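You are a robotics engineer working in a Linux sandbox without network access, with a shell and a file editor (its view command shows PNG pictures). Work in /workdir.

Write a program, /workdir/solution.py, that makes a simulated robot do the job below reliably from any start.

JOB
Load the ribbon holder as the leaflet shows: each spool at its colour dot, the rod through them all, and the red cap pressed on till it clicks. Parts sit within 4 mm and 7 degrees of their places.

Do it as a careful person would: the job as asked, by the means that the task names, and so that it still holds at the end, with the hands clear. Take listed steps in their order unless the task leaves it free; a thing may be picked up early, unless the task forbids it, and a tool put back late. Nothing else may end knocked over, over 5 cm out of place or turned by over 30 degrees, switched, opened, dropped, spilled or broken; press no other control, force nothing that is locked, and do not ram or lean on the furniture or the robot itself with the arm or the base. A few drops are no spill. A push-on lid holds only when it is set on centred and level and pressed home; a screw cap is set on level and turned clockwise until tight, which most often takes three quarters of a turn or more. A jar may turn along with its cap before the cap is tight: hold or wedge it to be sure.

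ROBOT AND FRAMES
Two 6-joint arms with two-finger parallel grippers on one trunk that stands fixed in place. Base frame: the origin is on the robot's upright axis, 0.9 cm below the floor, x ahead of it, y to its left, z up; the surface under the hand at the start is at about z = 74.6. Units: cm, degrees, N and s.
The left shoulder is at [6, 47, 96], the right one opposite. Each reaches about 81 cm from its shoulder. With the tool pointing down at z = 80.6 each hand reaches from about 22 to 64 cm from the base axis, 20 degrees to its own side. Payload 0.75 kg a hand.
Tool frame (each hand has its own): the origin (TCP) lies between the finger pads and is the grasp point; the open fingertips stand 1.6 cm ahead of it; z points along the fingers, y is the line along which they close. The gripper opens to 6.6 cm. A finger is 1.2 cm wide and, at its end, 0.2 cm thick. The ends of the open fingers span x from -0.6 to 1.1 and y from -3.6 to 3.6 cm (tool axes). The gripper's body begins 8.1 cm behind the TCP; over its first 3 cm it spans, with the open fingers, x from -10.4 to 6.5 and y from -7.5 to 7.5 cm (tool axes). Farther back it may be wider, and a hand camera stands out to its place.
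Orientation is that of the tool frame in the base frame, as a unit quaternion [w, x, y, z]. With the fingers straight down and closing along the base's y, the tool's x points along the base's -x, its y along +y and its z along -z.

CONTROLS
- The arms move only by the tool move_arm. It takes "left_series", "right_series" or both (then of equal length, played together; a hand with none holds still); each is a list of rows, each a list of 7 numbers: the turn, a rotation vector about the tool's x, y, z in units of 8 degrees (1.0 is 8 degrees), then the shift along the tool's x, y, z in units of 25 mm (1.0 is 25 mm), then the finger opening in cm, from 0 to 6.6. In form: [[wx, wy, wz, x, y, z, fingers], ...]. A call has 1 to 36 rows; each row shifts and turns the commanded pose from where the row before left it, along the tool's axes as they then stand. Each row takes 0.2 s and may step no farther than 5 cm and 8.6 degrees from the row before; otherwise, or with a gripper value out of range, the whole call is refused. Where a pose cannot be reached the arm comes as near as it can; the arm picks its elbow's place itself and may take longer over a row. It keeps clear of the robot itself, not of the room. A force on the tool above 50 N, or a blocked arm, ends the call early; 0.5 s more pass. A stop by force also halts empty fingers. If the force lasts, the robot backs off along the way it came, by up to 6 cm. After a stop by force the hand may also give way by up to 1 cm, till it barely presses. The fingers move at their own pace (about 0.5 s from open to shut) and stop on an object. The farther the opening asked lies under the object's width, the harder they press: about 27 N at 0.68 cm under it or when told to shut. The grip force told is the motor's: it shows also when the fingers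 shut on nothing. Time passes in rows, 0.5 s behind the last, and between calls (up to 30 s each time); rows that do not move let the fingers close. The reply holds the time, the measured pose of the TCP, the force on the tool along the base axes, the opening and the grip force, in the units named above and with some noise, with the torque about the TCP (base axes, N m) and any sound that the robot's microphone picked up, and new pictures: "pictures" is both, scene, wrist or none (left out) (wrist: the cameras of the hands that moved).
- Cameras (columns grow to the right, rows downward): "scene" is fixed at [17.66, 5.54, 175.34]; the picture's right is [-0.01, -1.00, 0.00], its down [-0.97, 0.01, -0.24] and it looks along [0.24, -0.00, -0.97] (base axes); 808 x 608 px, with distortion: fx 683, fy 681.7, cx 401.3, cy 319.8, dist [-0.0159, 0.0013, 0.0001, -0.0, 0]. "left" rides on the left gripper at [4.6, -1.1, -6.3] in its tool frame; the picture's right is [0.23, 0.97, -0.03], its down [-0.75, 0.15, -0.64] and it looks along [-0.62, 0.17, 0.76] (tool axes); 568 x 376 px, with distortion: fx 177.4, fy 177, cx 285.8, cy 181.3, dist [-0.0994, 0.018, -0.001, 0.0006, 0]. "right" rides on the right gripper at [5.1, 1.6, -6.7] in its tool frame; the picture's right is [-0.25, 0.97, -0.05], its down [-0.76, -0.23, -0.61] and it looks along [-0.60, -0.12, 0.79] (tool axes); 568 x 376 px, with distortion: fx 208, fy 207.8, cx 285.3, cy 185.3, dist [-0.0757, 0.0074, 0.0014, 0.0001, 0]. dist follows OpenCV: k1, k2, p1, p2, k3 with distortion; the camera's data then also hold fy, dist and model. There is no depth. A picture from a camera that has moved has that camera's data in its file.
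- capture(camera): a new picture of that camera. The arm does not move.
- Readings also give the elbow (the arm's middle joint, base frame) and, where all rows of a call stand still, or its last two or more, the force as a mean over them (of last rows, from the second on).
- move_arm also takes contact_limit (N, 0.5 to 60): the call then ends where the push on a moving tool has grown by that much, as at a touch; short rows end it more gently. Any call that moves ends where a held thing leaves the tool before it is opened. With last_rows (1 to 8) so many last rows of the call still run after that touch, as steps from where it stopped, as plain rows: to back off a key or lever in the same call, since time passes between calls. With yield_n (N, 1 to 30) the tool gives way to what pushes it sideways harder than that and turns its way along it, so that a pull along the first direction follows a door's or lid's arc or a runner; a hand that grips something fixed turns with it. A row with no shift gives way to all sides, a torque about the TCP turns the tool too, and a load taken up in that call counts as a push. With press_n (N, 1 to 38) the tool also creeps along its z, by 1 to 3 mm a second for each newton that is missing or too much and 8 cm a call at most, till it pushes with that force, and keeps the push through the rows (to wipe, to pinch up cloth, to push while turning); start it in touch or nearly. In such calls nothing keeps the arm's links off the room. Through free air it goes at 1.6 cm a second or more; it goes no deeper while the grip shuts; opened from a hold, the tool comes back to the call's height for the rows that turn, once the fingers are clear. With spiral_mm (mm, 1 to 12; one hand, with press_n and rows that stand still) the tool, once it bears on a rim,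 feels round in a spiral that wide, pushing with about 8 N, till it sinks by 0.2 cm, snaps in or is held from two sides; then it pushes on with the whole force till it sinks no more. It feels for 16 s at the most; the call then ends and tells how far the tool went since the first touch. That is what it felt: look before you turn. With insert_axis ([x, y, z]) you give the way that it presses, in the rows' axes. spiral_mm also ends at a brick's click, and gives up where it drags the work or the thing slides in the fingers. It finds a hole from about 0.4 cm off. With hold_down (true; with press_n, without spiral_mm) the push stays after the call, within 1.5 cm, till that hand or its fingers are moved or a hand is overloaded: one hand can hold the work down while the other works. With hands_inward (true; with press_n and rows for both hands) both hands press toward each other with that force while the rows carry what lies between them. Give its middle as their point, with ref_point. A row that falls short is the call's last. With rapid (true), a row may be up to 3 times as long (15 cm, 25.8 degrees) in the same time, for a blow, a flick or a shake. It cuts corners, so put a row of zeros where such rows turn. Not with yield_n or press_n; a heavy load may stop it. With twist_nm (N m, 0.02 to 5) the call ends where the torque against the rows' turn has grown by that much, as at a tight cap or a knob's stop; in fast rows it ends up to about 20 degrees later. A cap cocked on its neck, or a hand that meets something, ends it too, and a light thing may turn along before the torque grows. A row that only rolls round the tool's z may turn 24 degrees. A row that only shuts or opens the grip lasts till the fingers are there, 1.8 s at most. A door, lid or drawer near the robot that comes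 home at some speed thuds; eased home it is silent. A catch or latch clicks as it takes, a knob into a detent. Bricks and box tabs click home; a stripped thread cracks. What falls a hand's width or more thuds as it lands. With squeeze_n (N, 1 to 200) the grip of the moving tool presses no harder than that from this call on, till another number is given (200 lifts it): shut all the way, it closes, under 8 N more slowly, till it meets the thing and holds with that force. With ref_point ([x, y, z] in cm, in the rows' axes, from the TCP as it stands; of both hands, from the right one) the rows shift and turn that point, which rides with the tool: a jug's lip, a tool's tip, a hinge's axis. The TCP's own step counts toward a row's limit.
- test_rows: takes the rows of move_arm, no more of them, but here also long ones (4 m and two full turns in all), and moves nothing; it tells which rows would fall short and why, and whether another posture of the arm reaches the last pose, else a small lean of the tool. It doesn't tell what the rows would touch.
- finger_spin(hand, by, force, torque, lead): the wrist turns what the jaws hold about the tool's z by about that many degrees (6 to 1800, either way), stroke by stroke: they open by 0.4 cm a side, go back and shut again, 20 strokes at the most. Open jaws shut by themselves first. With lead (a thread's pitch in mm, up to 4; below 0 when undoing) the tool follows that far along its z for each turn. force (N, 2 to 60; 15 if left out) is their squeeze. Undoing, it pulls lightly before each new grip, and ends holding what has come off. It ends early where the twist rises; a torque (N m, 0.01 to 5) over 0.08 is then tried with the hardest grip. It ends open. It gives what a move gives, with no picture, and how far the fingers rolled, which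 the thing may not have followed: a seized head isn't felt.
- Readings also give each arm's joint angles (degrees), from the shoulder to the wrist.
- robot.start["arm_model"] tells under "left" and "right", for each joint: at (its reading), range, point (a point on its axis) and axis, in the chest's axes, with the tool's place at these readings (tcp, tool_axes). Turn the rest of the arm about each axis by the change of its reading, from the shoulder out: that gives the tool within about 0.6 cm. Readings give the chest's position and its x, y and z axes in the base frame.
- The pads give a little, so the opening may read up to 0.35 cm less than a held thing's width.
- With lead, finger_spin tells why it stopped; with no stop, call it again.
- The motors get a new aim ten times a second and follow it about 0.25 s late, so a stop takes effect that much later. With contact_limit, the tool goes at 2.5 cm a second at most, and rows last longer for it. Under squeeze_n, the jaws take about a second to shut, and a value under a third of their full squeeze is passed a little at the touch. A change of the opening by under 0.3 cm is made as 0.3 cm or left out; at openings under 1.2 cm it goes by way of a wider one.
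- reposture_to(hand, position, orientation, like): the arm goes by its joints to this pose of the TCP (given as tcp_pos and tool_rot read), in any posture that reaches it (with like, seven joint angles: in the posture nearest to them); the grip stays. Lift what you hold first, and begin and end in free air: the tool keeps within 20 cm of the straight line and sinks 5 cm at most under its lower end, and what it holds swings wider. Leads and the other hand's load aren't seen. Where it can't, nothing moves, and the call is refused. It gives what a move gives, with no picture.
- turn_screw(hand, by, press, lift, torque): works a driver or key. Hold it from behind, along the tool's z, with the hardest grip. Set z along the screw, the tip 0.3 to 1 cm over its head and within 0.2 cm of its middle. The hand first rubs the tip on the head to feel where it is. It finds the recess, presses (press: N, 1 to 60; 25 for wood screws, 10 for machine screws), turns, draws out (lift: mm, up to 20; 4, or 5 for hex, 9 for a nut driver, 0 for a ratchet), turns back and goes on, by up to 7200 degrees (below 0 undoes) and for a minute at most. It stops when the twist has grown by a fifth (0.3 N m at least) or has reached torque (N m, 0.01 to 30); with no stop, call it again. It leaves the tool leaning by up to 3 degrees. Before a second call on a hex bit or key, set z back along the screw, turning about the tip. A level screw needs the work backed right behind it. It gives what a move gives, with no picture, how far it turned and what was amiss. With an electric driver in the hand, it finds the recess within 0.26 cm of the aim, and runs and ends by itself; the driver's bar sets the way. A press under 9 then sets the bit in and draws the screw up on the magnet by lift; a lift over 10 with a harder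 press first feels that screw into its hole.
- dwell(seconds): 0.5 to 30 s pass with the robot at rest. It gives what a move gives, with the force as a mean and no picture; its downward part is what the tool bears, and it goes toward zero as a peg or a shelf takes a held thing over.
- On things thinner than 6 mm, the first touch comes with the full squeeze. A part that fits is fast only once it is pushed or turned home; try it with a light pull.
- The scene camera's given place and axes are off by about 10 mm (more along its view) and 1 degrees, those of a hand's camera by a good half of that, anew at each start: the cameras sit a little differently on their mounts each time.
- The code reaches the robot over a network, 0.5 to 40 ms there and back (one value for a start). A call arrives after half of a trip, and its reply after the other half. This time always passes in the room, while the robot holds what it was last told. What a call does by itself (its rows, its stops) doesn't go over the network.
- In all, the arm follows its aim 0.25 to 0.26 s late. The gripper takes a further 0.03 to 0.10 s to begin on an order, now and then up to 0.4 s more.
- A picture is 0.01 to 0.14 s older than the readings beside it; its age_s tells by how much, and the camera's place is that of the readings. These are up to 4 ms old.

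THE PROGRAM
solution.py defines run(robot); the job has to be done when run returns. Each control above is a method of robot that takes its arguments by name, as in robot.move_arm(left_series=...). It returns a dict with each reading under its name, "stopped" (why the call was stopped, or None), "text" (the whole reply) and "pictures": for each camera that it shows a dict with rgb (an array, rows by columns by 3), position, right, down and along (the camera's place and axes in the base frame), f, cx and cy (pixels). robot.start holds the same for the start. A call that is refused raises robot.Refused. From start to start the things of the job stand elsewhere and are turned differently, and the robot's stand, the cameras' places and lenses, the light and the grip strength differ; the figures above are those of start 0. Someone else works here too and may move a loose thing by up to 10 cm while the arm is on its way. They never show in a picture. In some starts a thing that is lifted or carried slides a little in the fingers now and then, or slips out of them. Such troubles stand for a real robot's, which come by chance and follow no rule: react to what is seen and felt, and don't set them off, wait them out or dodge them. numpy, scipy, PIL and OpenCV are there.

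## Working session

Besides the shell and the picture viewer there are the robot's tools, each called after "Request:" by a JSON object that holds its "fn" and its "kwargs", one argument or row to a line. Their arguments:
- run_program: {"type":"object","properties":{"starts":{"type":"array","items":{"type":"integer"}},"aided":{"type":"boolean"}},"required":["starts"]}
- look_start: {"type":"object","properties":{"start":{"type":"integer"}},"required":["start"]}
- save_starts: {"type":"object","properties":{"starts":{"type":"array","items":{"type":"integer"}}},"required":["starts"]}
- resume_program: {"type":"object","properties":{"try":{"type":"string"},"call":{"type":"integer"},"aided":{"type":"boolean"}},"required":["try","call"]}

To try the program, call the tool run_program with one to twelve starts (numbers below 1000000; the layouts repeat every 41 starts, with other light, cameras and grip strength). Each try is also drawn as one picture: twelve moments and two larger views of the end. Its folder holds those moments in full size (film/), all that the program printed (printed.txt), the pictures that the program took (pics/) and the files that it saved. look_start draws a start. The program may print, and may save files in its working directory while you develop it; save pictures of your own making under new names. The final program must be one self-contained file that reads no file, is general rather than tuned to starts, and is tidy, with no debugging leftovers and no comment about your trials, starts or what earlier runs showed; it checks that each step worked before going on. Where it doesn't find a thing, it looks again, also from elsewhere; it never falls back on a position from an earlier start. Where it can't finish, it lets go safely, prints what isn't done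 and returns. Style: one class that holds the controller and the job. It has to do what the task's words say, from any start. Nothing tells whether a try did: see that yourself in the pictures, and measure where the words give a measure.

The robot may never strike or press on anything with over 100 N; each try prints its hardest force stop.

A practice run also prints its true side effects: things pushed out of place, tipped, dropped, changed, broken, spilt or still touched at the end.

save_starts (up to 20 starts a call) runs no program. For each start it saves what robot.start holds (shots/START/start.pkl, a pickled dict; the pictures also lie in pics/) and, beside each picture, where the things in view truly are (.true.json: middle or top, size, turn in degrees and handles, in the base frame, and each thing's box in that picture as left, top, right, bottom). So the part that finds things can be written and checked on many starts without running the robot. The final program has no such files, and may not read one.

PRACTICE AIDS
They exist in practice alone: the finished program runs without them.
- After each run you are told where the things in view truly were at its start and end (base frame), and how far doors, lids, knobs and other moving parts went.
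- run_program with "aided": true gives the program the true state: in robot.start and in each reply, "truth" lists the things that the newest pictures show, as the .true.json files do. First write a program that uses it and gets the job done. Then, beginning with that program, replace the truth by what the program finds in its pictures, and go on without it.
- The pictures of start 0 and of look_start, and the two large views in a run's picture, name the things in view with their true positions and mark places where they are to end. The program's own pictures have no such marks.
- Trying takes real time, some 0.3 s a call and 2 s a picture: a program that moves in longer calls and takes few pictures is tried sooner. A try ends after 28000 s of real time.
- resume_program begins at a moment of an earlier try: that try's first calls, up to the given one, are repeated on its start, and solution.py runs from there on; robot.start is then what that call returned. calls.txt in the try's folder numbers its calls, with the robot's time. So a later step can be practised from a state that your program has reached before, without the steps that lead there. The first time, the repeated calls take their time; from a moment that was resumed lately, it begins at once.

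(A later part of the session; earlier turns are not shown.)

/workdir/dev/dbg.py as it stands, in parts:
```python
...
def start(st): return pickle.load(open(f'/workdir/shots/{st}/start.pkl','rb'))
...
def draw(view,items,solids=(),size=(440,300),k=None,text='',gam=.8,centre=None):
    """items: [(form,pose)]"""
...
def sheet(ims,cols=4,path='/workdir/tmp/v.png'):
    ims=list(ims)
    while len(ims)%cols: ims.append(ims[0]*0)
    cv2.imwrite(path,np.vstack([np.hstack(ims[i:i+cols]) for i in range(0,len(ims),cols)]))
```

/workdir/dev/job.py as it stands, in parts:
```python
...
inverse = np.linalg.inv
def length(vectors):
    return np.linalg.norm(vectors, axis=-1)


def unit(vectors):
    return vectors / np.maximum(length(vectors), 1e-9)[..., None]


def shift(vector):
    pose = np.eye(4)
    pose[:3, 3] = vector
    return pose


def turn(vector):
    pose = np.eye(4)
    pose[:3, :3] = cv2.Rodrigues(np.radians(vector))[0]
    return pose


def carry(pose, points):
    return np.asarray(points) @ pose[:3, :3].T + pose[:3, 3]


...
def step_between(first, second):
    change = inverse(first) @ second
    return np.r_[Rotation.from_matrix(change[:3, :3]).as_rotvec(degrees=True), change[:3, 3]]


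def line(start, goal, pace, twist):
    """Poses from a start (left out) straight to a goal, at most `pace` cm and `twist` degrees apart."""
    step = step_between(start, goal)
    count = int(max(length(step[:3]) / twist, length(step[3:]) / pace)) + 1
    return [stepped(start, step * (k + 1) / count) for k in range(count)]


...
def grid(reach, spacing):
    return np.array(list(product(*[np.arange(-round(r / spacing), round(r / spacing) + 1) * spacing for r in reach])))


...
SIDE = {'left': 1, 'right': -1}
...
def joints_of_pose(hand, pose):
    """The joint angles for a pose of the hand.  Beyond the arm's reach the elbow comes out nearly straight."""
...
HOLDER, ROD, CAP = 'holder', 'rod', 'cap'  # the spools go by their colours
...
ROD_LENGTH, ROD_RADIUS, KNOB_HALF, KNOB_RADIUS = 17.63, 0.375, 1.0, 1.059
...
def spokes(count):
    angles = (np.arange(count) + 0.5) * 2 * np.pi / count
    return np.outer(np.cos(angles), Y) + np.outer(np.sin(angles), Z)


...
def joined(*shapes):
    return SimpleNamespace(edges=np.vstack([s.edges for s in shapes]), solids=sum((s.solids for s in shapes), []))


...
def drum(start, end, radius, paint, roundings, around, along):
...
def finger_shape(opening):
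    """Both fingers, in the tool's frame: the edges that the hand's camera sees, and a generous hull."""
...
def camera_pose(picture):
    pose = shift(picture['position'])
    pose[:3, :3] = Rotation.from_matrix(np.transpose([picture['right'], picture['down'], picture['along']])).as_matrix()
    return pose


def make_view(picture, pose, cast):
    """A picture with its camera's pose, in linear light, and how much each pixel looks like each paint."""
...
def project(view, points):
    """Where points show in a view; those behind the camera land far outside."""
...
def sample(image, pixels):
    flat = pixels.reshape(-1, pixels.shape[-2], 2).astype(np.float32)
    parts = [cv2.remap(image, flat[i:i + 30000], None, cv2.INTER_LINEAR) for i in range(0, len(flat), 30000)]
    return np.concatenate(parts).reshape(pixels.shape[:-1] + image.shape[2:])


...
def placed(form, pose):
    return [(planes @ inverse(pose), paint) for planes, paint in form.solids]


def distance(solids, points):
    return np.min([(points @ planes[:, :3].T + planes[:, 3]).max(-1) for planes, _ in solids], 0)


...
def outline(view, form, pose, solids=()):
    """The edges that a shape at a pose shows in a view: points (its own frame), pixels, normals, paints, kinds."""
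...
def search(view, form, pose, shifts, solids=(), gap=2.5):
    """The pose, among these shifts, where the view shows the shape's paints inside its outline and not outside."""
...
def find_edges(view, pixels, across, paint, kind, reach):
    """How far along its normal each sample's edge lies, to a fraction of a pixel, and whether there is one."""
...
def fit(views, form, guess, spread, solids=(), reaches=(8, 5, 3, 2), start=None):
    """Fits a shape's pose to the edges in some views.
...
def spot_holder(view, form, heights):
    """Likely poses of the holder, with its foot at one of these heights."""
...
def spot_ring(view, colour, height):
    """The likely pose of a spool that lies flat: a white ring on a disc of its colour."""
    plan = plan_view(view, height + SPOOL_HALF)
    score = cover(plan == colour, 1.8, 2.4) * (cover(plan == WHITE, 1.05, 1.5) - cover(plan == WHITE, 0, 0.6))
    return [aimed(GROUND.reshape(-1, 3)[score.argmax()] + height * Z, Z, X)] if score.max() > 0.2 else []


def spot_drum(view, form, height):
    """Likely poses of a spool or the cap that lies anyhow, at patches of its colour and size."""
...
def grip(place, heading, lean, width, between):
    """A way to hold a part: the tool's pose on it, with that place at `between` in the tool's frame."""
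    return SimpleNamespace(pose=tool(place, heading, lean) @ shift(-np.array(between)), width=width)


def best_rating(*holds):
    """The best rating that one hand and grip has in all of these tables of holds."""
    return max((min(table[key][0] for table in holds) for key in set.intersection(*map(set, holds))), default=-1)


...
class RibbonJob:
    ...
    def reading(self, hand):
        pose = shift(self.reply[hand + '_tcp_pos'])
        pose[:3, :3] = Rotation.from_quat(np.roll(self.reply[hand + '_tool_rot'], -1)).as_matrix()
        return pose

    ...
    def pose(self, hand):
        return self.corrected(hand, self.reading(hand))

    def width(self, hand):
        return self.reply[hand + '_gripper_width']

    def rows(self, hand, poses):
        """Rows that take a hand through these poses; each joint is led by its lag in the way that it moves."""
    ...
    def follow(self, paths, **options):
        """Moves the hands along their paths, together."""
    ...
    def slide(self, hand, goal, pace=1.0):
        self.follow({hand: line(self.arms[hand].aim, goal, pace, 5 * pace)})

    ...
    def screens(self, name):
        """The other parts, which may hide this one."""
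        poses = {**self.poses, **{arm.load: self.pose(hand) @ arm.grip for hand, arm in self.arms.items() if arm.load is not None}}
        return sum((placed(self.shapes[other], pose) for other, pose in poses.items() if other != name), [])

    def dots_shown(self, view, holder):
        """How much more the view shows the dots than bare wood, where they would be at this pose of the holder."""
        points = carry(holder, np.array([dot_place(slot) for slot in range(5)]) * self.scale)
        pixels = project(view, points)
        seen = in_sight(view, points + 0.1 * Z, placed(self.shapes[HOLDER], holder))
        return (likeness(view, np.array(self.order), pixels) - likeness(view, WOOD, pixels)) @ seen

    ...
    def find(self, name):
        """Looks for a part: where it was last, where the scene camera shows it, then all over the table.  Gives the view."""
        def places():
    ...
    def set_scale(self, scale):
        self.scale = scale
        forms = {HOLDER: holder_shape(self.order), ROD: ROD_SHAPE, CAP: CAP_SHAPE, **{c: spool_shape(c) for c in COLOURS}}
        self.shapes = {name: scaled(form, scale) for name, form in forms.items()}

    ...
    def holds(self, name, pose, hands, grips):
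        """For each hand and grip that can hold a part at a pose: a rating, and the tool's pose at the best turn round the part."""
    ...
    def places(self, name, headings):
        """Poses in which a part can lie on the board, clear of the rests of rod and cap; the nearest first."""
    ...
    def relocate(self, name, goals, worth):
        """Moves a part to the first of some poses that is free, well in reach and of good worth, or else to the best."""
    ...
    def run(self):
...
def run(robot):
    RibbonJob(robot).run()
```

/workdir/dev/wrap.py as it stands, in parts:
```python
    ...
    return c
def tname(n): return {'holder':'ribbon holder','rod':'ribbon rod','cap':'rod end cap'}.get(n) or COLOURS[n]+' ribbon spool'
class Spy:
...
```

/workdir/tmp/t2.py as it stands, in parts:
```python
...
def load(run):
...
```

```bash
cd /workdir && OMP_NUM_THREADS=1 python3 tmp/stiff.py 007_start7 007_start13 2>&1 | tail -30; grep -h " rod [0-9]" runs/007_*/printed.txt | cut -c1-200
```

```text
007_start7 left
k=0.03 b=-0.26 sd=0.66 lag[-0.37,0.63] tau[-1.07,0.60]
k=-0.01 b=0.63 sd=1.96 lag[-0.03,8.57] tau[-1.10,1.95]
k=0.63 b=-1.03 sd=2.22 lag[0.02,2.75] tau[-3.09,2.35]
k=-0.02 b=0.07 sd=0.44 lag[-3.83,0.41] tau[-0.39,0.66]
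k=0.07 b=-0.23 sd=1.40 lag[-5.73,-0.15] tau[-2.07,1.43]
k=0.00 b=0.01 sd=0.08 lag[-2.89,1.75] tau[-0.08,0.14]
007_start7 right
k=0.07 b=-0.10 sd=0.61 lag[-0.27,0.46] tau[-0.79,0.75]
k=0.86 b=0.59 sd=1.05 lag[-1.38,0.40] tau[-1.07,1.72]
k=0.99 b=-0.99 sd=1.84 lag[-0.22,1.71] tau[-2.89,2.07]
k=-0.04 b=0.01 sd=0.31 lag[-0.81,0.51] tau[-0.38,0.45]
k=0.45 b=-0.19 sd=1.28 lag[-0.87,0.08] tau[-1.97,1.47]
k=0.05 b=0.01 sd=0.07 lag[-0.75,0.77] tau[-0.09,0.10]
007_start13 left
k=0.37 b=-0.20 sd=0.58 lag[-0.27,0.50] tau[-0.88,0.68]
k=1.28 b=0.73 sd=1.03 lag[-1.19,0.22] tau[-1.39,1.90]
k=1.71 b=-0.85 sd=1.66 lag[-0.21,0.91] tau[-2.77,1.95]
k=-0.08 b=0.02 sd=0.33 lag[-1.11,-0.05] tau[-0.35,0.51]
k=0.85 b=-0.05 sd=1.23 lag[-0.83,0.12] tau[-2.03,1.24]
k=0.05 b=-0.00 sd=0.07 lag[-0.37,0.90] tau[-0.09,0.10]
007_start13 right
k=-0.00 b=-0.18 sd=0.69 lag[-0.32,0.37] tau[-1.05,0.73]
k=0.85 b=0.06 sd=1.09 lag[-0.89,0.77] tau[-1.22,1.87]
k=2.57 b=-0.04 sd=1.72 lag[-0.76,0.47] tau[-3.19,2.15]
k=-0.05 b=0.01 sd=0.33 lag[-0.67,0.59] tau[-0.40,0.48]
k=1.92 b=-0.33 sd=1.44 lag[-0.43,0.28] tau[-2.51,1.48]
k=0.10 b=0.02 sd=0.06 lag[-0.60,0.43] tau[-0.07,0.13]
      fit 41 c39 rod 100 0.76 at [35.63 22.79 76.68] ax -86.8/-1.1 d [ 0.    1.06 -1.54 -0.08  0.02 -0.17] err [-0.05  0.27 -0.66] true yaw 4.0 tilt 90
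      fit 40 c38 rod 93 0.72 at [34.82  9.48 81.55] ax 90.7/0.4 d [-0.   -0.45 -0.84  0.58  0.51 -0.86] err [ 0.14  0.29 -0.89] true yaw -179.0 tilt 90
          fit 111 c224 rod 113 0.84 at [35.36  8.81 82.43] ax 90.9/0.3 d [-0.    0.16  0.25 -0.67 -0.52  0.88] err [ 0.64 -0.38 -0.03] true yaw -179.0 tilt 90
            fit 112 c226 rod 109 0.81 at [35.39  8.72 81.93] ax 90.7/1.0 d [-0.   -0.73 -0.25 -0.09 -0.03 -0.5 ] err [ 0.7  -0.47 -0.44] true yaw -179.0 tilt 90
            fit 113 c229 rod 111 0.83 at [35.39  8.75 82.21] ax 90.7/0.8 d [-0.    0.23  0.05  0.04 -0.    0.29] err [ 0.7  -0.43 -0.18] true yaw -179.0 tilt 90
          fit 114 c239 rod 94 0.98 at [40.11 23.93 80.53] ax -89.7/-3.6 d [ 0.    2.03 -0.01  0.16 -0.25 -1.01] err [ 0.35 -0.37 -1.14] true yaw 13.0 tilt 92
          fit 115 c243 rod 83 0.99 at [40.14 24.03 80.75] ax -89.7/-2.6 d [ 0.   -1.03  0.02 -0.11  0.03  0.21] err [ 0.38 -0.28 -0.79] true yaw 13.0 tilt 92
      fit 118 c253 rod 157 0.90 at [45.37 23.4  85.2 ] ax -84.9/-1.5 d [-0.    1.54  0.08  0.18  0.28  0.81] err [ 0.83 -0.48  0.  ] true yaw 15.0 tilt 92
      fit 45 c37 rod 81 0.68 at [38.07  2.9  78.53] ax 93.2/-1.4 d [-0.    1.38  1.3   0.41  0.48 -0.83] err [-0.77  0.76 -1.26] true yaw -177.0 tilt 90
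          fit 146 c319 rod 112 0.84 at [38.35  1.67 78.36] ax 92.7/-2.2 d [ 0.    0.8  -0.45 -1.24 -0.22 -0.2 ] err [-0.42 -0.57 -1.54] true yaw -177.0 tilt 90
            fit 147 c321 rod 115 0.86 at [38.48  2.3  79.  ] ax 92.5/-2.1 d [-0.   -0.1  -0.22  0.6  -0.16  0.67] err [-0.26  0.06 -0.88] true yaw -177.0 tilt 90
            fit 148 c324 rod 103 0.84 at [38.53  2.28 79.26] ax 92.6/-1.6 d [-0.   -0.49  0.07 -0.03 -0.04  0.26] err [-0.23  0.05 -0.56] true yaw -177.0 tilt 90
          fit 149 c334 rod 89 0.98 at [51.58 17.19 77.52] ax -90.3/-4.4 d [ 0.    1.53 -0.51  0.25 -0.35 -1.27] err [-0.46  0.03 -1.27] true yaw 158.0 tilt 93
          fit 150 c337 rod 62 0.79 at [51.62 17.37 77.85] ax -90.4/-4.8 d [-0.    0.46 -0.08 -0.2   0.04  0.31] err [-0.43  0.22 -1.02] true yaw 158.0 tilt 93
      fit 153 c347 rod 83 1.00 at [46.66 25.24 82.33] ax -90.9/3.0 d [ 0.   -3.88 -0.53  0.2   0.38  0.47] err [ 0.15  0.07 -0.15] true yaw -177.0 tilt 88
      fit 42 c40 rod 107 0.80 at [37.1  -0.8  76.74] ax 84.1/1.9 d [-0.   -1.86 -0.38  0.14  0.16 -0.7 ] err [-0.12  0.56 -0.51] true yaw 174.0 tilt 90
          fit 113 c244 rod 112 0.84 at [37.04 -1.31 77.54] ax 84.3/1.6 d [-0.    0.28  0.13 -0.48  0.01  0.82] err [-0.2   0.06  0.26] true yaw 174.0 tilt 90
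            fit 114 c247 rod 105 0.87 at [37.41 -1.7  76.58] ax 84.8/0.8 d [-0.    0.69  0.69 -0.38 -0.24 -1.01] err [ 0.1  -0.32 -0.81] true yaw 174.0 tilt 90
            fit 115 c250 rod 94 0.85 at [37.33 -1.64 77.02] ax 84.7/0.4 d [ 0.    0.44 -0.11  0.06  0.01  0.45] err [ 0.04 -0.26 -0.43] true yaw 174.0 tilt 90
          fit 116 c260 rod 127 0.96 at [48.55 16.97 75.41] ax -89.3/-4.4 d [-0.    0.76  0.6   1.11 -0.65 -1.4 ] err [-0.36  0.09 -1.38] true yaw 4.0 tilt 92
          fit 117 c264 rod 107 0.97 at [48.64 17.13 75.64] ax -89.3/-3.9 d [-0.   -0.58  0.06 -0.17  0.09  0.22] err [-0.26  0.24 -1.07] true yaw 4.0 tilt 92
      fit 120 c275 rod 153 0.96 at [43.82 24.03 80.52] ax -87.5/2.8 d [-0.   -2.26  1.05 -0.19 -0.01  1.04] err [-0.25  0.33  0.19] true yaw -9.0 tilt 87
      fit 41 c39 rod 107 0.81 at [37.37 33.01 77.47] ax -96.1/0.3 d [-0.   -0.34  0.13 -0.58 -0.54 -0.57] err [ 0.44 -0.13 -0.58] true yaw -5.0 tilt 90
          fit 139 c307 rod 106 0.78 at [37.43 33.04 77.25] ax -95.7/2.5 d [ 0.   -2.12  0.4  -0.04  0.05 -0.22] err [ 0.55 -0.09 -0.52] true yaw -5.0 tilt 90
          fit 140 c309 rod 83 0.79 at [37.29 32.72 77.35] ax -95.8/0.4 d [-0.    2.07 -0.14  0.33 -0.11  0.09] err [ 0.4  -0.41 -0.69] true yaw -5.0 tilt 90
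          fit 141 c313 rod 88 0.90 at [37.31 32.82 77.38] ax -95.9/0.6 d [ 0.   -0.16 -0.1  -0.1   0.01  0.02] err [ 0.41 -0.31 -0.65] true yaw -5.0 tilt 90
      fit 144 c323 rod 112 1.00 at [48.01 28.38 80.17] ax -94.0/0.7 d [-0.   -0.73  0.14  0.02  0.28  0.38] err [ 0.77 -0.48 -0.14] true yaw -1.0 tilt 91
      fit 48 c41 rod 87 0.81 at [34.47  6.91 79.18] ax 96.8/-0.8 d [ 0.    0.83 -0.41  0.99  0.37 -0.58] err [-0.39  0.92 -1.23] true yaw -174.0 tilt 90
          fit 114 c219 rod 104 0.78 at [34.89  6.05 79.78] ax 96.7/-0.6 d [ 0.   -0.22 -0.15 -0.91 -0.32  0.58] err [ 0.05  0.06 -0.61] true yaw -174.0 tilt 90
            fit 115 c221 rod 117 0.87 at [34.9   6.21 79.6 ] ax 96.1/0.9 d [-0.   -1.47 -0.55  0.17 -0.04 -0.18] err [ 0.14  0.23 -0.58] true yaw -174.0 tilt 90
            fit 116 c225 rod 116 0.87 at [34.91  6.23 79.83] ax 96.2/0.7 d [-0.    0.14  0.09  0.02 -0.01  0.24] err [ 0.14  0.25 -0.37] true yaw -174.0 tilt 90
          fit 117 c236 rod 95 0.98 at [36.96 22.28 78.29] ax -90.4/-3.7 d [ 0.    1.99 -0.73  0.52  0.02 -0.71] err [-0.09  0.03 -1.13] true yaw 52.0 tilt 92
          fit 118 c240 rod 82 0.96 at [36.9  22.44 78.46] ax -90.6/-4.1 d [-0.    0.36 -0.18 -0.17 -0.06  0.16] err [-0.18  0.19 -1.01] true yaw 52.0 tilt 92
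      fit 121 c250 rod 146 0.95 at [43.14 24.89 82.42] ax -88.0/1.6 d [-0.   -2.17  1.18 -0.02  0.15  0.44] err [ 0.23  0.33 -0.35] true yaw -6.0 tilt 89
```

```bash
cd /workdir && cat > dev/off.py <<'EOF'
"""Offline access to the views of a logged run."""
from dbg import *
import glob,re
class Rb: pass
class Off:
    def __init__(s,run,state=None):
        s.L=pickle.load(open(f'/workdir/runs/{run}/log.pkl','rb'));r=Rb();r.start=s.L[0][2];r.start.setdefault('pictures',{});s.J=J=RibbonJob(r)
        st=sorted(glob.glob(f'/workdir/runs/{run}/state_*.pkl'),key=lambda f:int(re.findall(r'state_(\d+)',f)[0]))
        J.__dict__.update(pickle.load(open(st[-1] if state is None else f'/workdir/runs/{run}/state_{state}.pkl','rb')));J.set_scale(J.scale)
    def view(s,n,hand=None):
        J=s.J;J.reply=s.L[n][2];hand=hand or next(h for h in SIDE if h in J.reply['pictures']);arm=J.arms[hand]
        v=make_view(J.reply['pictures'][hand],J.pose(hand)@arm.mount,J.casts[hand]);v.hand,v.reading=hand,J.reading(hand)
        v.blinds=sum((placed(finger_shape(J.width(side)),J.pose(side)) for side in SIDE),[]);return v
    def truth(s,n,name):
        for m,k,d in s.L[n::-1]:
            for t in d.get('truth') or []:
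                if t['name']==name: return t
    def shots(s): return [n for n,(m,k,d) in enumerate(s.L) if n and any(h in (d.get('pictures') or {}) for h in SIDE)]
EOF
cat > tmp/rodr.py <<'EOF'
import sys;sys.path.insert(0,'/workdir/dev')
from off import *
ims=[]
for run,ns,dz in(('007_start13',(229,239,243),.1),('007_start14',(324,334,337),0),('007_start19',(250,260,264),.3),('007_start27',(309,313),0),('007_start7',(225,236,240),0)):
    O=Off(run);J=O.J
    dz=J.poses['holder'][2,3]-O.truth(ns[0],'ribbon holder')['foot_top_z'][0]
    for n in ns:
        v=O.view(n);t=O.truth(n,'ribbon rod')
        on=t['tilt']>91
        g=shift(t['centre'])@shift(dz*Z)@turn((-90 if on else t['yaw']-90)*Z)@turn(2.4*on*Y)@shift((KNOB_HALF-ROD_LENGTH/2)*J.scale[0]*X)
        s,_=search(v,J.shapes[ROD],g,grid((1,1,0),.1))
        f=fit([v],J.shapes[ROD],g,np.array([.01,.01,3,1,1,.001]),start=s)
        pts,px,ac,pa,ki=outline(v,J.shapes[ROD],f.pose);off,ok=find_edges(v,px,ac,pa,ki,3)
        d=carry(inverse(v.pose)@f.pose,pts)[:,2];cm=off*d/v.focal[0]
        rod=ok&(pts[:,0]>1.5)&(pts[:,0]<15);kn=ok&(abs(pts[:,0])<.6);end=ok&(pts[:,0]<-.8);inn=ok&(pts[:,0]>.8)&(pts[:,0]<1.1)&(length(pts[:,1:])>.6)
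        m=lambda k:(np.median(cm[k&(pts[:,1]>0)])+np.median(cm[k&(pts[:,1]<0)]))/2
        print(run,n,f'dz {dz:.2f} h {t["centre"][2]-J.poses["holder"][2,3]+dz:.2f} size',t['size'],f'rod {m(rod):.3f} ({np.median(off[rod]):.2f}px) knob {m(kn):.3f} end {m(end):.3f} inner {m(inn):.3f} depth {np.median(d):.1f}',J.scale)
        if on or '27' in run: ims.append(draw(v,[(J.shapes[ROD],f.pose)],k=5,centre=project(v,carry(f.pose,X))))
sheet(ims[:8])
EOF
rm -f tmp/v.png; OMP_NUM_THREADS=1 python3 tmp/rodr.py 2>&1 | grep -v Warn
```

```text
  return _methods._mean(a, axis=axis, dtype=dtype,
  ret = ret.dtype.type(ret / rcount)
007_start13 229 dz 0.15 h 2.00 size [2.1, 2.1, 17.1] rod -0.029 (-0.38px) knob -0.036 end -0.003 inner -0.075 depth 11.6 [0.96 0.98 0.98]
007_start13 239 dz 0.15 h 0.70 size [2.1, 2.1, 17.1] rod -0.054 (-0.79px) knob -0.071 end -0.030 inner -0.123 depth 13.5 [0.96 0.98 0.98]
007_start13 243 dz 0.15 h 0.70 size [2.1, 2.1, 17.1] rod -0.032 (-0.45px) knob -0.062 end 0.001 inner nan depth 10.1 [0.96 0.98 0.98]
007_start14 324 dz -0.03 h 2.10 size [2.2, 2.2, 17.7] rod -0.025 (-0.37px) knob -0.026 end nan inner -0.004 depth 11.3 [1.01 1.03 1.03]
007_start14 334 dz -0.03 h 0.70 size [2.2, 2.2, 17.7] rod -0.051 (-0.69px) knob -0.073 end -0.021 inner -0.121 depth 13.1 [1.01 1.03 1.03]
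007_start14 337 dz -0.03 h 0.70 size [2.2, 2.2, 17.7] rod -0.034 (-0.69px) knob -0.058 end -0.085 inner -0.104 depth 9.2 [1.01 1.03 1.03]
007_start19 250 dz 0.35 h 2.00 size [2.0, 2.0, 17.3] rod -0.028 (-0.31px) knob -0.084 end -0.016 inner -0.108 depth 12.1 [0.97 0.96 0.96]
007_start19 260 dz 0.35 h 0.70 size [2.0, 2.0, 17.3] rod -0.046 (-0.56px) knob -0.072 end -0.047 inner -0.185 depth 16.0 [0.97 0.96 0.96]
007_start19 264 dz 0.35 h 0.70 size [2.0, 2.0, 17.3] rod -0.042 (-0.41px) knob -0.064 end 0.002 inner nan depth 11.5 [0.97 0.96 0.96]
007_start27 309 dz 0.16 h 2.10 size [2.0, 2.0, 17.5] rod -0.040 (-0.58px) knob -0.070 end -0.012 inner -0.131 depth 12.5 [1.   0.96 0.96]
007_start27 313 dz 0.16 h 2.10 size [2.0, 2.0, 17.5] rod -0.031 (-0.59px) knob -0.065 end 0.001 inner nan depth 10.0 [1.   0.96 0.96]
007_start7 225 dz -0.15 h 2.10 size [2.1, 2.1, 18.3] rod -0.027 (-0.37px) knob -0.028 end -0.003 inner -0.053 depth 11.7 [1.03 1.   1.  ]
007_start7 236 dz -0.15 h 0.70 size [2.1, 2.1, 18.3] rod -0.041 (-0.42px) knob -0.057 end -0.036 inner -0.064 depth 13.8 [1.03 1.   1.  ]
007_start7 240 dz -0.15 h 0.70 size [2.1, 2.1, 18.3] rod -0.028 (-0.45px) knob -0.055 end -0.025 inner -0.040 depth 10.1 [1.03 1.   1.  ]
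```

View /workdir/tmp/v.png

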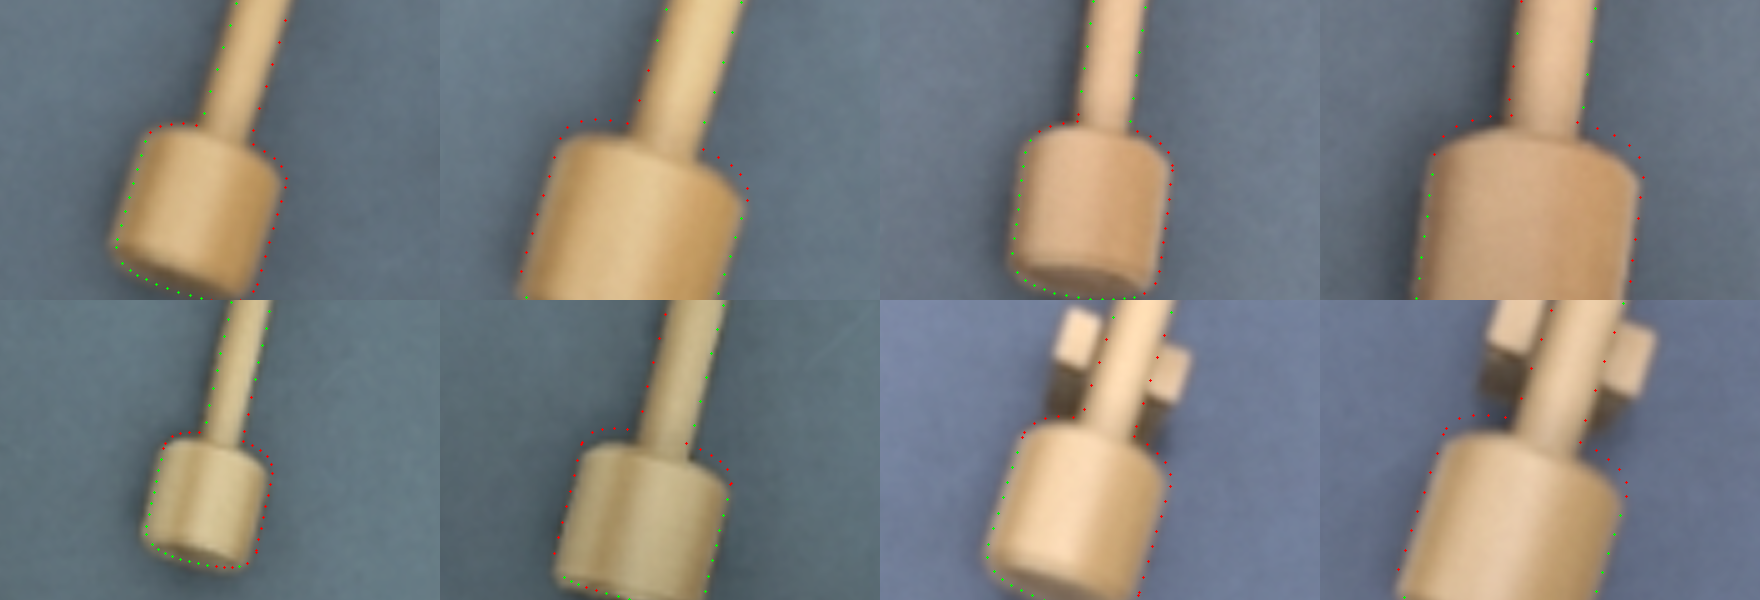

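```bash
cd /workdir
cat > tmp/capr.py <<'EOF'
import sys;sys.path.insert(0,'/workdir/dev')
from off import *
import warnings;warnings.simplefilter('ignore')
ims=[];D=[]
for run in('007_start13','007_start14','007_start19','007_start27','007_start7','007_start0'):
    O=Off(run);J=O.J;c=[]
    dz=J.poses['holder'][2,3]-O.truth(50,'ribbon holder')['foot_top_z'][0] if len(O.L)>50 else J.poses['holder'][2,3]-O.truth(30,'ribbon holder')['foot_top_z'][0]
    for n in O.shots():
        t=O.truth(n,'rod end cap')
        if not t: continue
        p=next(iter(O.L[n][2]['pictures'].values()));d=length(np.subtract(p['position'],t['centre']))
        if d<20: c.append((d,n,t))
    k=0
    for d,n,t in sorted(c,key=lambda x:x[0]):
        v=O.view(n);g=shift(t['centre'])@shift(dz*Z)@turn((t['yaw']-90)*Z)
        if len(outline(v,J.shapes[CAP],g)[0])<55: continue
        s,_=search(v,J.shapes[CAP],g,grid((1,1,0),.1))
        f=fit([v],J.shapes[CAP],g,np.array([.01,.01,.5,1,1,.001]),start=s)
        pts,px,ac,pa,ki=outline(v,J.shapes[CAP],f.pose);off,ok=find_edges(v,px,ac,pa,ki,3)
        dd=carry(inverse(v.pose)@f.pose,pts)[:,2];cm=off*dd/v.focal[0];x=pts[:,0]/J.scale[0]
        f2=fit([v],J.shapes[CAP],g,np.array([.01,.5,6,1,1,1]),start=s)
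        print(run,n,f'd {d:.1f} side {cm[ok&(x>-.9)&(x<.55)].mean():.3f} open {cm[ok&(x<-.96)].mean():.3f} closed {cm[ok&(x>.65)].mean():.3f} share {f.share:.2f} {f2.share:.2f}',step_between(g,f2.pose))
        D.append((v,g,J.scale))
        if k<2: ims.append(draw(v,[(J.shapes[CAP],f.pose)],k=6,text=f'{run} {n}'))
        k+=1
        if k>4: break
sheet(ims[:12])
EOF
rm -f tmp/v.png; OMP_NUM_THREADS=1 python3 tmp/capr.py 2>&1
```

```text
007_start13 271 d 17.0 side 0.054 open -0.035 closed -0.022 share 0.70 0.72 [ 0.   -0.04  0.96  0.31  0.45 -0.23]
007_start13 209 d 18.0 side 0.109 open nan closed 0.005 share 0.33 0.33 [ 0.   -0.02  1.43  0.17  0.7   0.08]
007_start13 111 d 18.3 side 0.022 open -0.061 closed -0.047 share 0.78 0.83 [ 0.   -0.01 -0.13  0.29  0.46 -0.71]
007_start13 216 d 18.5 side -0.014 open -0.012 closed -0.045 share 0.79 0.88 [ 0.   -0.01  1.13  0.29  0.38 -0.4 ]
007_start13 164 d 19.3 side 0.028 open 0.010 closed -0.028 share 0.66 0.64 [ 0.   -0.01  2.95  0.16  0.72 -0.04]
007_start14 277 d 18.3 side 0.034 open -0.029 closed -0.031 share 0.78 0.84 [-0.    0.06  1.71  0.08 -0.15 -0.39]
007_start14 302 d 18.4 side 0.042 open -0.014 closed -0.021 share 0.78 0.74 [ 0.    0.04  0.92  0.   -0.13 -0.25]
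007_start14 252 d 18.5 side -0.006 open -0.033 closed -0.039 share 0.72 0.88 [-0.    0.04  1.51  0.1  -0.15 -0.49]
007_start14 254 d 19.3 side 0.013 open -0.004 closed -0.007 share 0.68 0.68 [-0.   -0.03 -1.17 -0.17 -0.19 -0.02]
007_start14 279 d 19.3 side -0.002 open -0.032 closed -0.028 share 0.66 0.73 [-0.    0.06  1.53 -0.1  -0.31 -0.17]
007_start19 171 d 16.2 side -0.014 open -0.049 closed -0.065 share 0.50 0.72 [-0.    0.02  0.57  0.51 -0.21 -0.25]
007_start19 48 d 18.3 side -0.004 open -0.039 closed -0.040 share 0.63 0.70 [-0.   -0.03 -1.31  0.44  0.03 -0.34]
007_start19 35 d 19.3 side -0.031 open -0.063 closed -0.012 share 0.77 0.81 [ 0.   -0.04 -1.16  0.37 -0.23 -0.5 ]
007_start19 229 d 19.3 side -0.007 open -0.060 closed -0.018 share 0.55 0.55 [-0.   -0.01 -0.27  0.25  0.03 -0.4 ]
007_start19 44 d 19.9 side -0.011 open -0.052 closed 0.003 share 0.70 0.76 [-0.   -0.01 -1.59  0.44  0.04 -0.34]
007_start27 341 d 16.5 side -0.001 open -0.028 closed -0.050 share 0.77 0.75 [-0.   -0.03 -0.99  0.24  0.47 -0.25]
007_start27 56 d 17.2 side nan open 0.001 closed 0.193 share 0.16 0.23 [-0.   -0.02 -1.48  0.17  0.84  0.97]
007_start27 107 d 17.6 side 0.035 open -0.044 closed -0.109 share 0.36 0.45 [-0.   -0.   -2.14  0.4   0.49 -0.57]
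007_start27 299 d 17.7 side -0.001 open -0.032 closed -0.025 share 0.75 0.80 [ 0.   -0.05  0.11  0.23  0.41 -0.33]
007_start27 157 d 17.8 side 0.159 open -0.027 closed -0.038 share 0.38 0.49 [-0.    0.04 -0.77  0.43  0.59 -0.49]
007_start7 65 d 13.5 side -0.024 open -0.042 closed -0.036 share 0.43 0.72 [ 0.    0.08 -6.03 -0.4   0.78 -0.34]
007_start7 204 d 16.7 side 0.051 open -0.038 closed -0.077 share 0.72 0.83 [ 0.   -0.05  0.57 -0.21  0.32 -0.68]
007_start7 9 d 17.1 side 0.026 open -0.062 closed -0.039 share 0.91 0.81 [ 0.   -0.01  0.38 -0.28  0.43 -0.46]
007_start7 121 d 17.2 side 0.061 open -0.041 closed -0.074 share 0.80 0.81 [-0.    0.02  0.33 -0.09  0.42 -0.74]
007_start7 123 d 17.5 side -0.002 open -0.042 closed -0.043 share 0.69 0.81 [-0.    0.07  0.52 -0.17  0.17 -0.5 ]
007_start0 43 d 17.7 side -0.010 open -0.030 closed -0.030 share 0.81 0.77 [-0.    0.03  0.8   0.19  0.35 -0.23]
```

View /workdir/tmp/v.png

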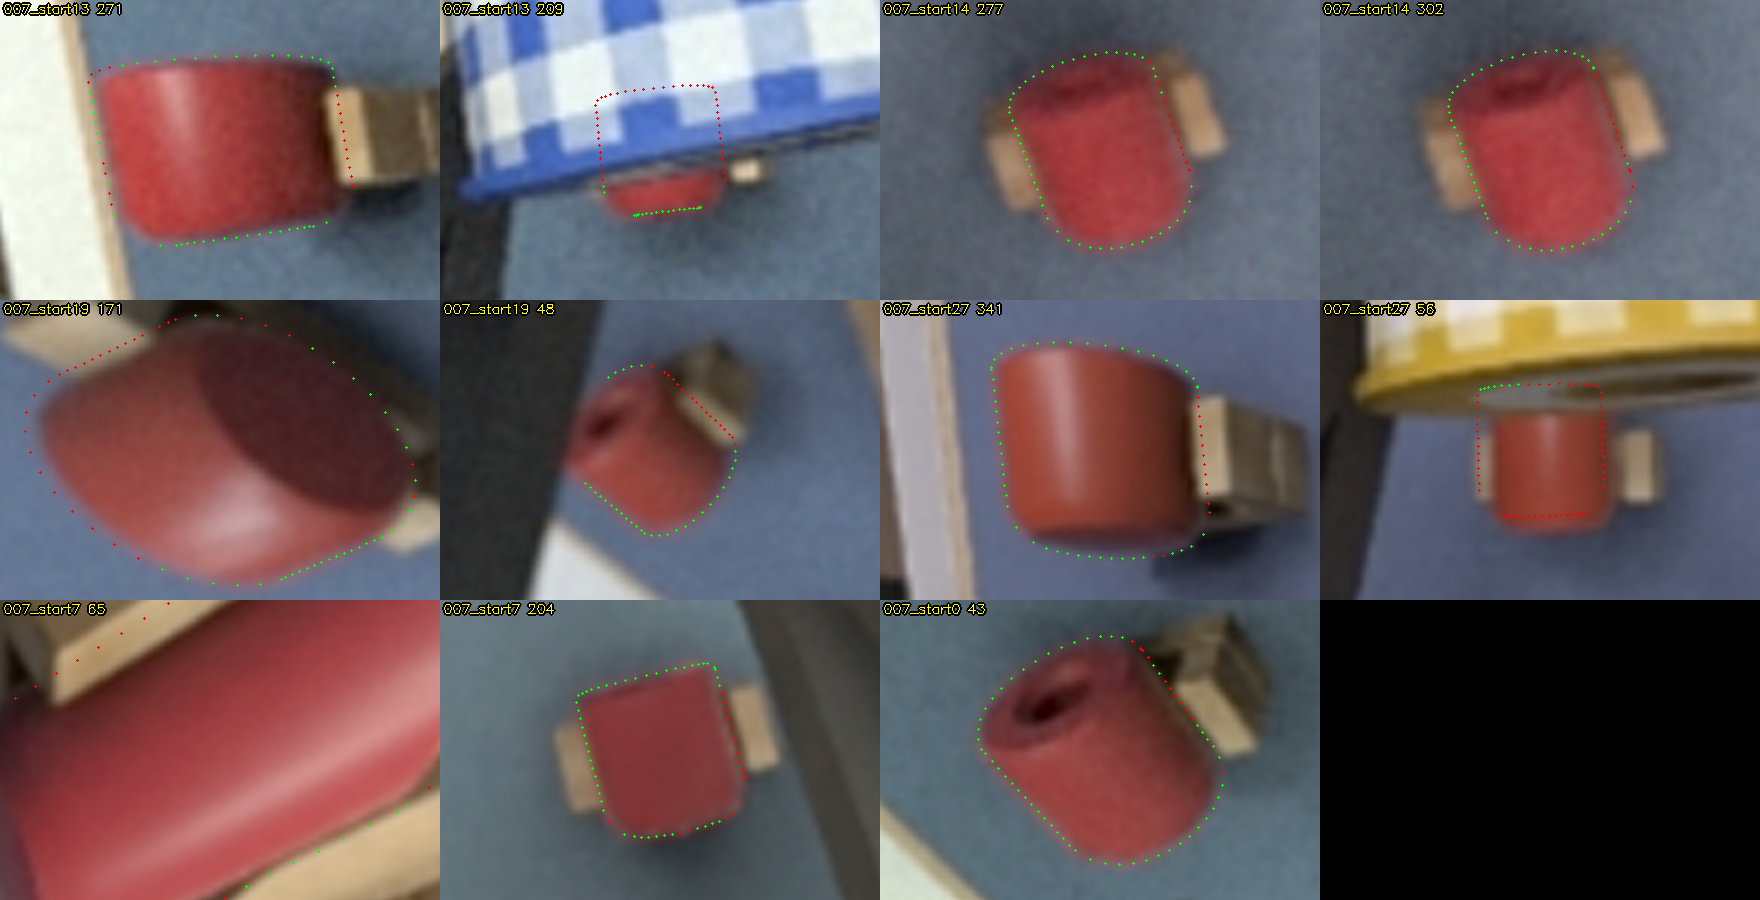

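```bash
cd /workdir && cat > dev/ed.py <<'EOF'
def sub(f,a,b):
    p='/workdir/dev/'+f+'.py';s=open(p).read();assert s.count(a)==1,(f,s.count(a),a);open(p,'w').write(s.replace(a,b))
EOF
cat > tmp/e1.py <<'EOF'
import sys;sys.path.insert(0,'/workdir/dev')
from ed import sub
sub('p2_shapes','''ROD_SHAPE = joined(drum(-KNOB_HALF, KNOB_HALF, KNOB_RADIUS, WOOD, (0.3, 0.2), 28, 8),
                   drum(0, ROD_LENGTH - KNOB_HALF, ROD_RADIUS, WOOD, (0.1, 0.33), 10, 48))
CAP_SHAPE = drum(-CAP_HALF, CAP_HALF, CAP_RADIUS, RED, (0.1, 0.45), 36, 14)
''','''SHADE = 0.04  # round parts darken toward their outline, so they look this much smaller
ROD_SHAPE = joined(drum(-KNOB_HALF, KNOB_HALF - SHADE, KNOB_RADIUS - 1.5 * SHADE, WOOD, (0.3, 0.3), 36, 12),
                   drum(0, ROD_LENGTH - KNOB_HALF, ROD_RADIUS - SHADE, WOOD, (0.1, 0.3), 10, 48))
CAP_SHAPE = drum(SHADE - CAP_HALF, CAP_HALF - SHADE, CAP_RADIUS - SHADE, RED, (0.1, 0.4), 36, 14)
''')
sub('p2_shapes','ROD_REST_Z, CAP_REST_Z, BOARD_THICKNESS = 2.1, 1.62, 0.6\n','ROD_HOME = ROD_LENGTH - 2 * KNOB_HALF\n')
sub('p5_ctrl','KNOB_GRIP = grip(0 * X, 180, -35, 2 * KNOB_RADIUS, (0.45, 0, 0.85))','KNOB_GRIP = grip(0 * X, 180, -35, 2 * KNOB_RADIUS, (0.4, 0, 1))')
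sub('p5_ctrl','CAP_GRIP = grip(-0.1 * X, 0, -35, 2 * CAP_RADIUS, (0.45, 0, 0.85))','CAP_GRIP = grip(0 * X, 0, -35, 2 * CAP_RADIUS, (0.4, 0, 1))')
sub('p5_ctrl','-45, 2 * CAP_RADIUS, (0.45, 0, 0.85))','-45, 2 * CAP_RADIUS, (0.4, 0, 1))')
sub('p5_ctrl',"        self.heard = ''\n","")
sub('p5_ctrl','''        self.poses = {}
''','''        self.poses = {}
        self.fitted = set()
        self.cap_freed = False
''')
sub('p5_ctrl','''    def rows(self, hand, poses):
        """Rows that take a hand through these poses; each joint is led by its lag in the way that it moves."""
''','''    def rows(self, hand, poses, onward):
        """Rows that take a hand through these poses.  Each joint is led by its lag in the way that it moves or, onward, last moved."""
''')
sub('p5_ctrl','''            arm.way = np.clip(arm.way + (joints - joints_of_pose(hand, arm.aim)) / 0.05, 0, 1)
''','''            if not onward:
                arm.way = np.clip(arm.way + (joints - joints_of_pose(hand, arm.aim)) / 0.05, 0, 1)
''')
sub('p5_ctrl','def follow(self, paths, **options):','def follow(self, paths, onward=False):')
sub('p5_ctrl','self.rows(hand, poses) for','self.rows(hand, poses, onward) for')
sub('p5_ctrl',''', **options)
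            self.heard += self.reply['text']
''',''')
''')
sub('p5_ctrl','''                    self.arms[hand].command, self.arms[hand].aim = self.reading(hand), self.pose(hand)
''','''                    arm = self.arms[hand]
                    arm.command, arm.aim, arm.lag = self.reading(hand), self.pose(hand), JOINT_LAG.copy()
''')
sub('p5_ctrl','''    def slide(self, hand, goal, pace=1.0):
        self.follow({hand: line(self.arms[hand].aim, goal, pace, 5 * pace)})
''','''    def slide(self, hand, goal, pace=1.0, onward=False):
        self.follow({hand: line(self.arms[hand].aim, goal, pace, 5 * pace)}, onward)
''')
sub('p5_ctrl','''        """Brings a hand to a goal in free air, by runs from `back` that take up the friction of every joint."""
''','''        """Brings a hand to a goal in free air, by runs from `back` that take up the friction of every joint.

        The tolerance is one figure, or one for each of the holder's axes.
        """
''')
sub('p5_ctrl','''            if length(step_between(goal, self.pose(hand)) / np.repeat([12, 1], 3)) < tolerance:
''','''            miss = (self.pose(hand) - goal)[:3, 3] @ self.poses[HOLDER][:3, :3]
            if length(miss / tolerance) < 1 and length(step_between(goal, self.pose(hand))[:3]) < 0.8:
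''')
sub('p6_look','''        if name == HOLDER:
            return [max((pose, pose @ turn(180 * Z)), key=lambda pose: self.dots_shown(view, pose))
                    for pose in spot_holder(view, form, [floor])]
        if name == ROD:
            return spot_rod(view, form, floor + 1.6)
        if name == CAP:
            return spot_drum(view, form, floor + 1.4)
        return spot_ring(view, name, floor + SPOOL_HALF) or spot_drum(view, form, floor + SPOOL_RADIUS)
''','''        if name == HOLDER:
            return [max((pose, pose @ turn(180 * Z)), key=lambda pose: self.dots_shown(view, pose))
                    for pose in spot_holder(view, form, [floor])]
        if name == ROD:
            guesses = spot_rod(view, form, floor + 1.6)
        elif name == CAP:
            guesses = spot_drum(view, form, floor + 1.4, CAP_SLANTS)
        else:
            guesses = spot_ring(view, name, floor + SPOOL_HALF) + spot_drum(view, form, floor + SPOOL_RADIUS, SPOOL_SLANTS)
        taken, leaflet = self.screens(name) + TRUNK, placed(LEAFLET, self.board)
        return [guess for guess in guesses if distance(taken, guess[:3, 3]) > 0 and distance(leaflet, guess[:3, 3]) > -3]
''')
sub('p6_look','''        """First guesses at a part's pose from anywhere in a view."""''','''        """First guesses at a part's pose from anywhere in a view, but not from the leaflet's pictures."""''')
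sub('p4_spot','''def spot_drum(view, form, height):
    """Likely poses of a spool or the cap that lies anyhow, at patches of its colour and size."""
''','''def spot_drum(view, form, height, slants):
    """Likely poses of a spool or the cap, in one of these slants, at patches of its colour and size."""
''')
sub('p4_spot','''    slants = [(0, -90), *product(range(0, 360, 30), (-60, -30)), *product(range(0, 180, 15), [0])]
''','')
sub('p4_spot','''[shift(patch.place + height * Z) @ turn(heading * Z) @ turn(slant * Y) for heading, slant in slants],
                        grid((1, 1, 0), 0.25) * size / 5) for patch in sorted(found, key=lambda patch: -patch.on_board)[:2]]''','''shift(patch.place + height * Z) @ slants, grid((1, 1, 0), 0.25) * size / 5)
            for patch in sorted(found, key=lambda patch: -patch.on_board)[:2]]''')
sub('p4_spot','''

def plan_view(''','''SPOOL_SLANTS = [turn(heading * Z) @ turn(pitch * Y)
                for heading, pitch in [(0, -90), *product(range(0, 360, 30), (-60, -30)), *product(range(0, 180, 15), [0])]]
CAP_SLANTS = [turn(90 * Y), turn(-90 * Y), *(turn(heading * Z) for heading in range(0, 360, 15))]


def plan_view(''')
sub('p4_spot','''def spot_rod(''','''def hole_shown(view, cap):
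    """Over 0 if the view shows a dark hole where the cap has one at this pose, and under 0 if it shows a plain face."""
    rings = -CAP_HALF * X + np.array([0.05, 0.2, 0.75])[:, None, None] * spokes(12)
    brightness = sample(view.brightness, project(view, carry(cap, rings)))
    facing = np.clip(4 * unit(cap[:3, 3] - view.pose[:3, 3]) @ cap[:3, 0] - 1.2, 0, 1)
    return facing * np.clip(np.median(brightness[2]) - brightness[:2].min() - 0.2, -0.2, 0.2)


def spot_rod(''')
sub('p6_look','''ROD: [0.01, 2, 5, 1, 1, 1]}.get(name, [0.01, 6, 6, 1, 1, 1])''','''ROD: [0.01, 1, 5, 1, 1, 0.5], CAP: [0.01, 1, 6, 1, 1, 0.5]}.get(name, [0.01, 6, 6, 1, 1, 1])''')
sub('p8_grip','''    def relocate(self, name, goals, worth):
        """Moves a part to the first of some poses that is free, well in reach and of good worth, or else to the best."""
        grips, best, move = MOVING_GRIPS[name], -1, None
''','''    def relocate(self, name, goals, worth, grips=None):
        """Moves a part to the first of some poses that is free, well in reach and of good worth, or else to the best."""
        grips, best, move = grips or MOVING_GRIPS[name], -1, None
''')
sub('p8_grip','''    def fetch(self, name, hands, grips):
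        """Takes a part by one of the grips, in one of the hands; if they can't get at it, it is laid where they can."""
        def rating(pose):
            return best_rating(self.holds(name, pose, hands, grips))

        self.find(name)
        if rating(self.poses[name]) < 0:
            self.relocate(name, self.places(name, [-90]), rating)
        holds''','''    def lay_ready(self, name, hands, grips, moving_grips=None):
        """Lays a part where one of the hands can take it by one of the grips."""
        self.relocate(name, self.places(name, [-90]), lambda pose: best_rating(self.holds(name, pose, hands, grips)), moving_grips)

    def fetch(self, name, hands, grips):
        """Takes a part that has been found by one of the grips, in one of the hands.  Gives the hand."""
        if best_rating(self.holds(name, self.poses[name], hands, grips)) < 0:
            self.lay_ready(name, hands, grips)
        holds''')
sub('p5_ctrl','''# Grips for laying''','''END_GRIPS = [grip(0 * X, heading, 0, 2 * CAP_HALF, (0.35, 0, 0.75)) for heading in (90, -90)]  # between the posts of its rest
# Grips for laying''')
sub('p5_ctrl','''    CAP: [*(grip(0 * X, heading, 0, 2 * CAP_HALF, (0.35, 0, 0.75)) for heading in (90, -90)),
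          *(grip(0 * X, heading, -45, 2 * CAP_RADIUS, (0.4, 0, 1)) for heading in (0, 180))],''','''    CAP: END_GRIPS + [grip(0 * X, heading, -45, 2 * CAP_RADIUS, (0.4, 0, 1)) for heading in (0, 180)],''')
EOF
python3 tmp/e1.py && echo ok
```

```text
ok
```

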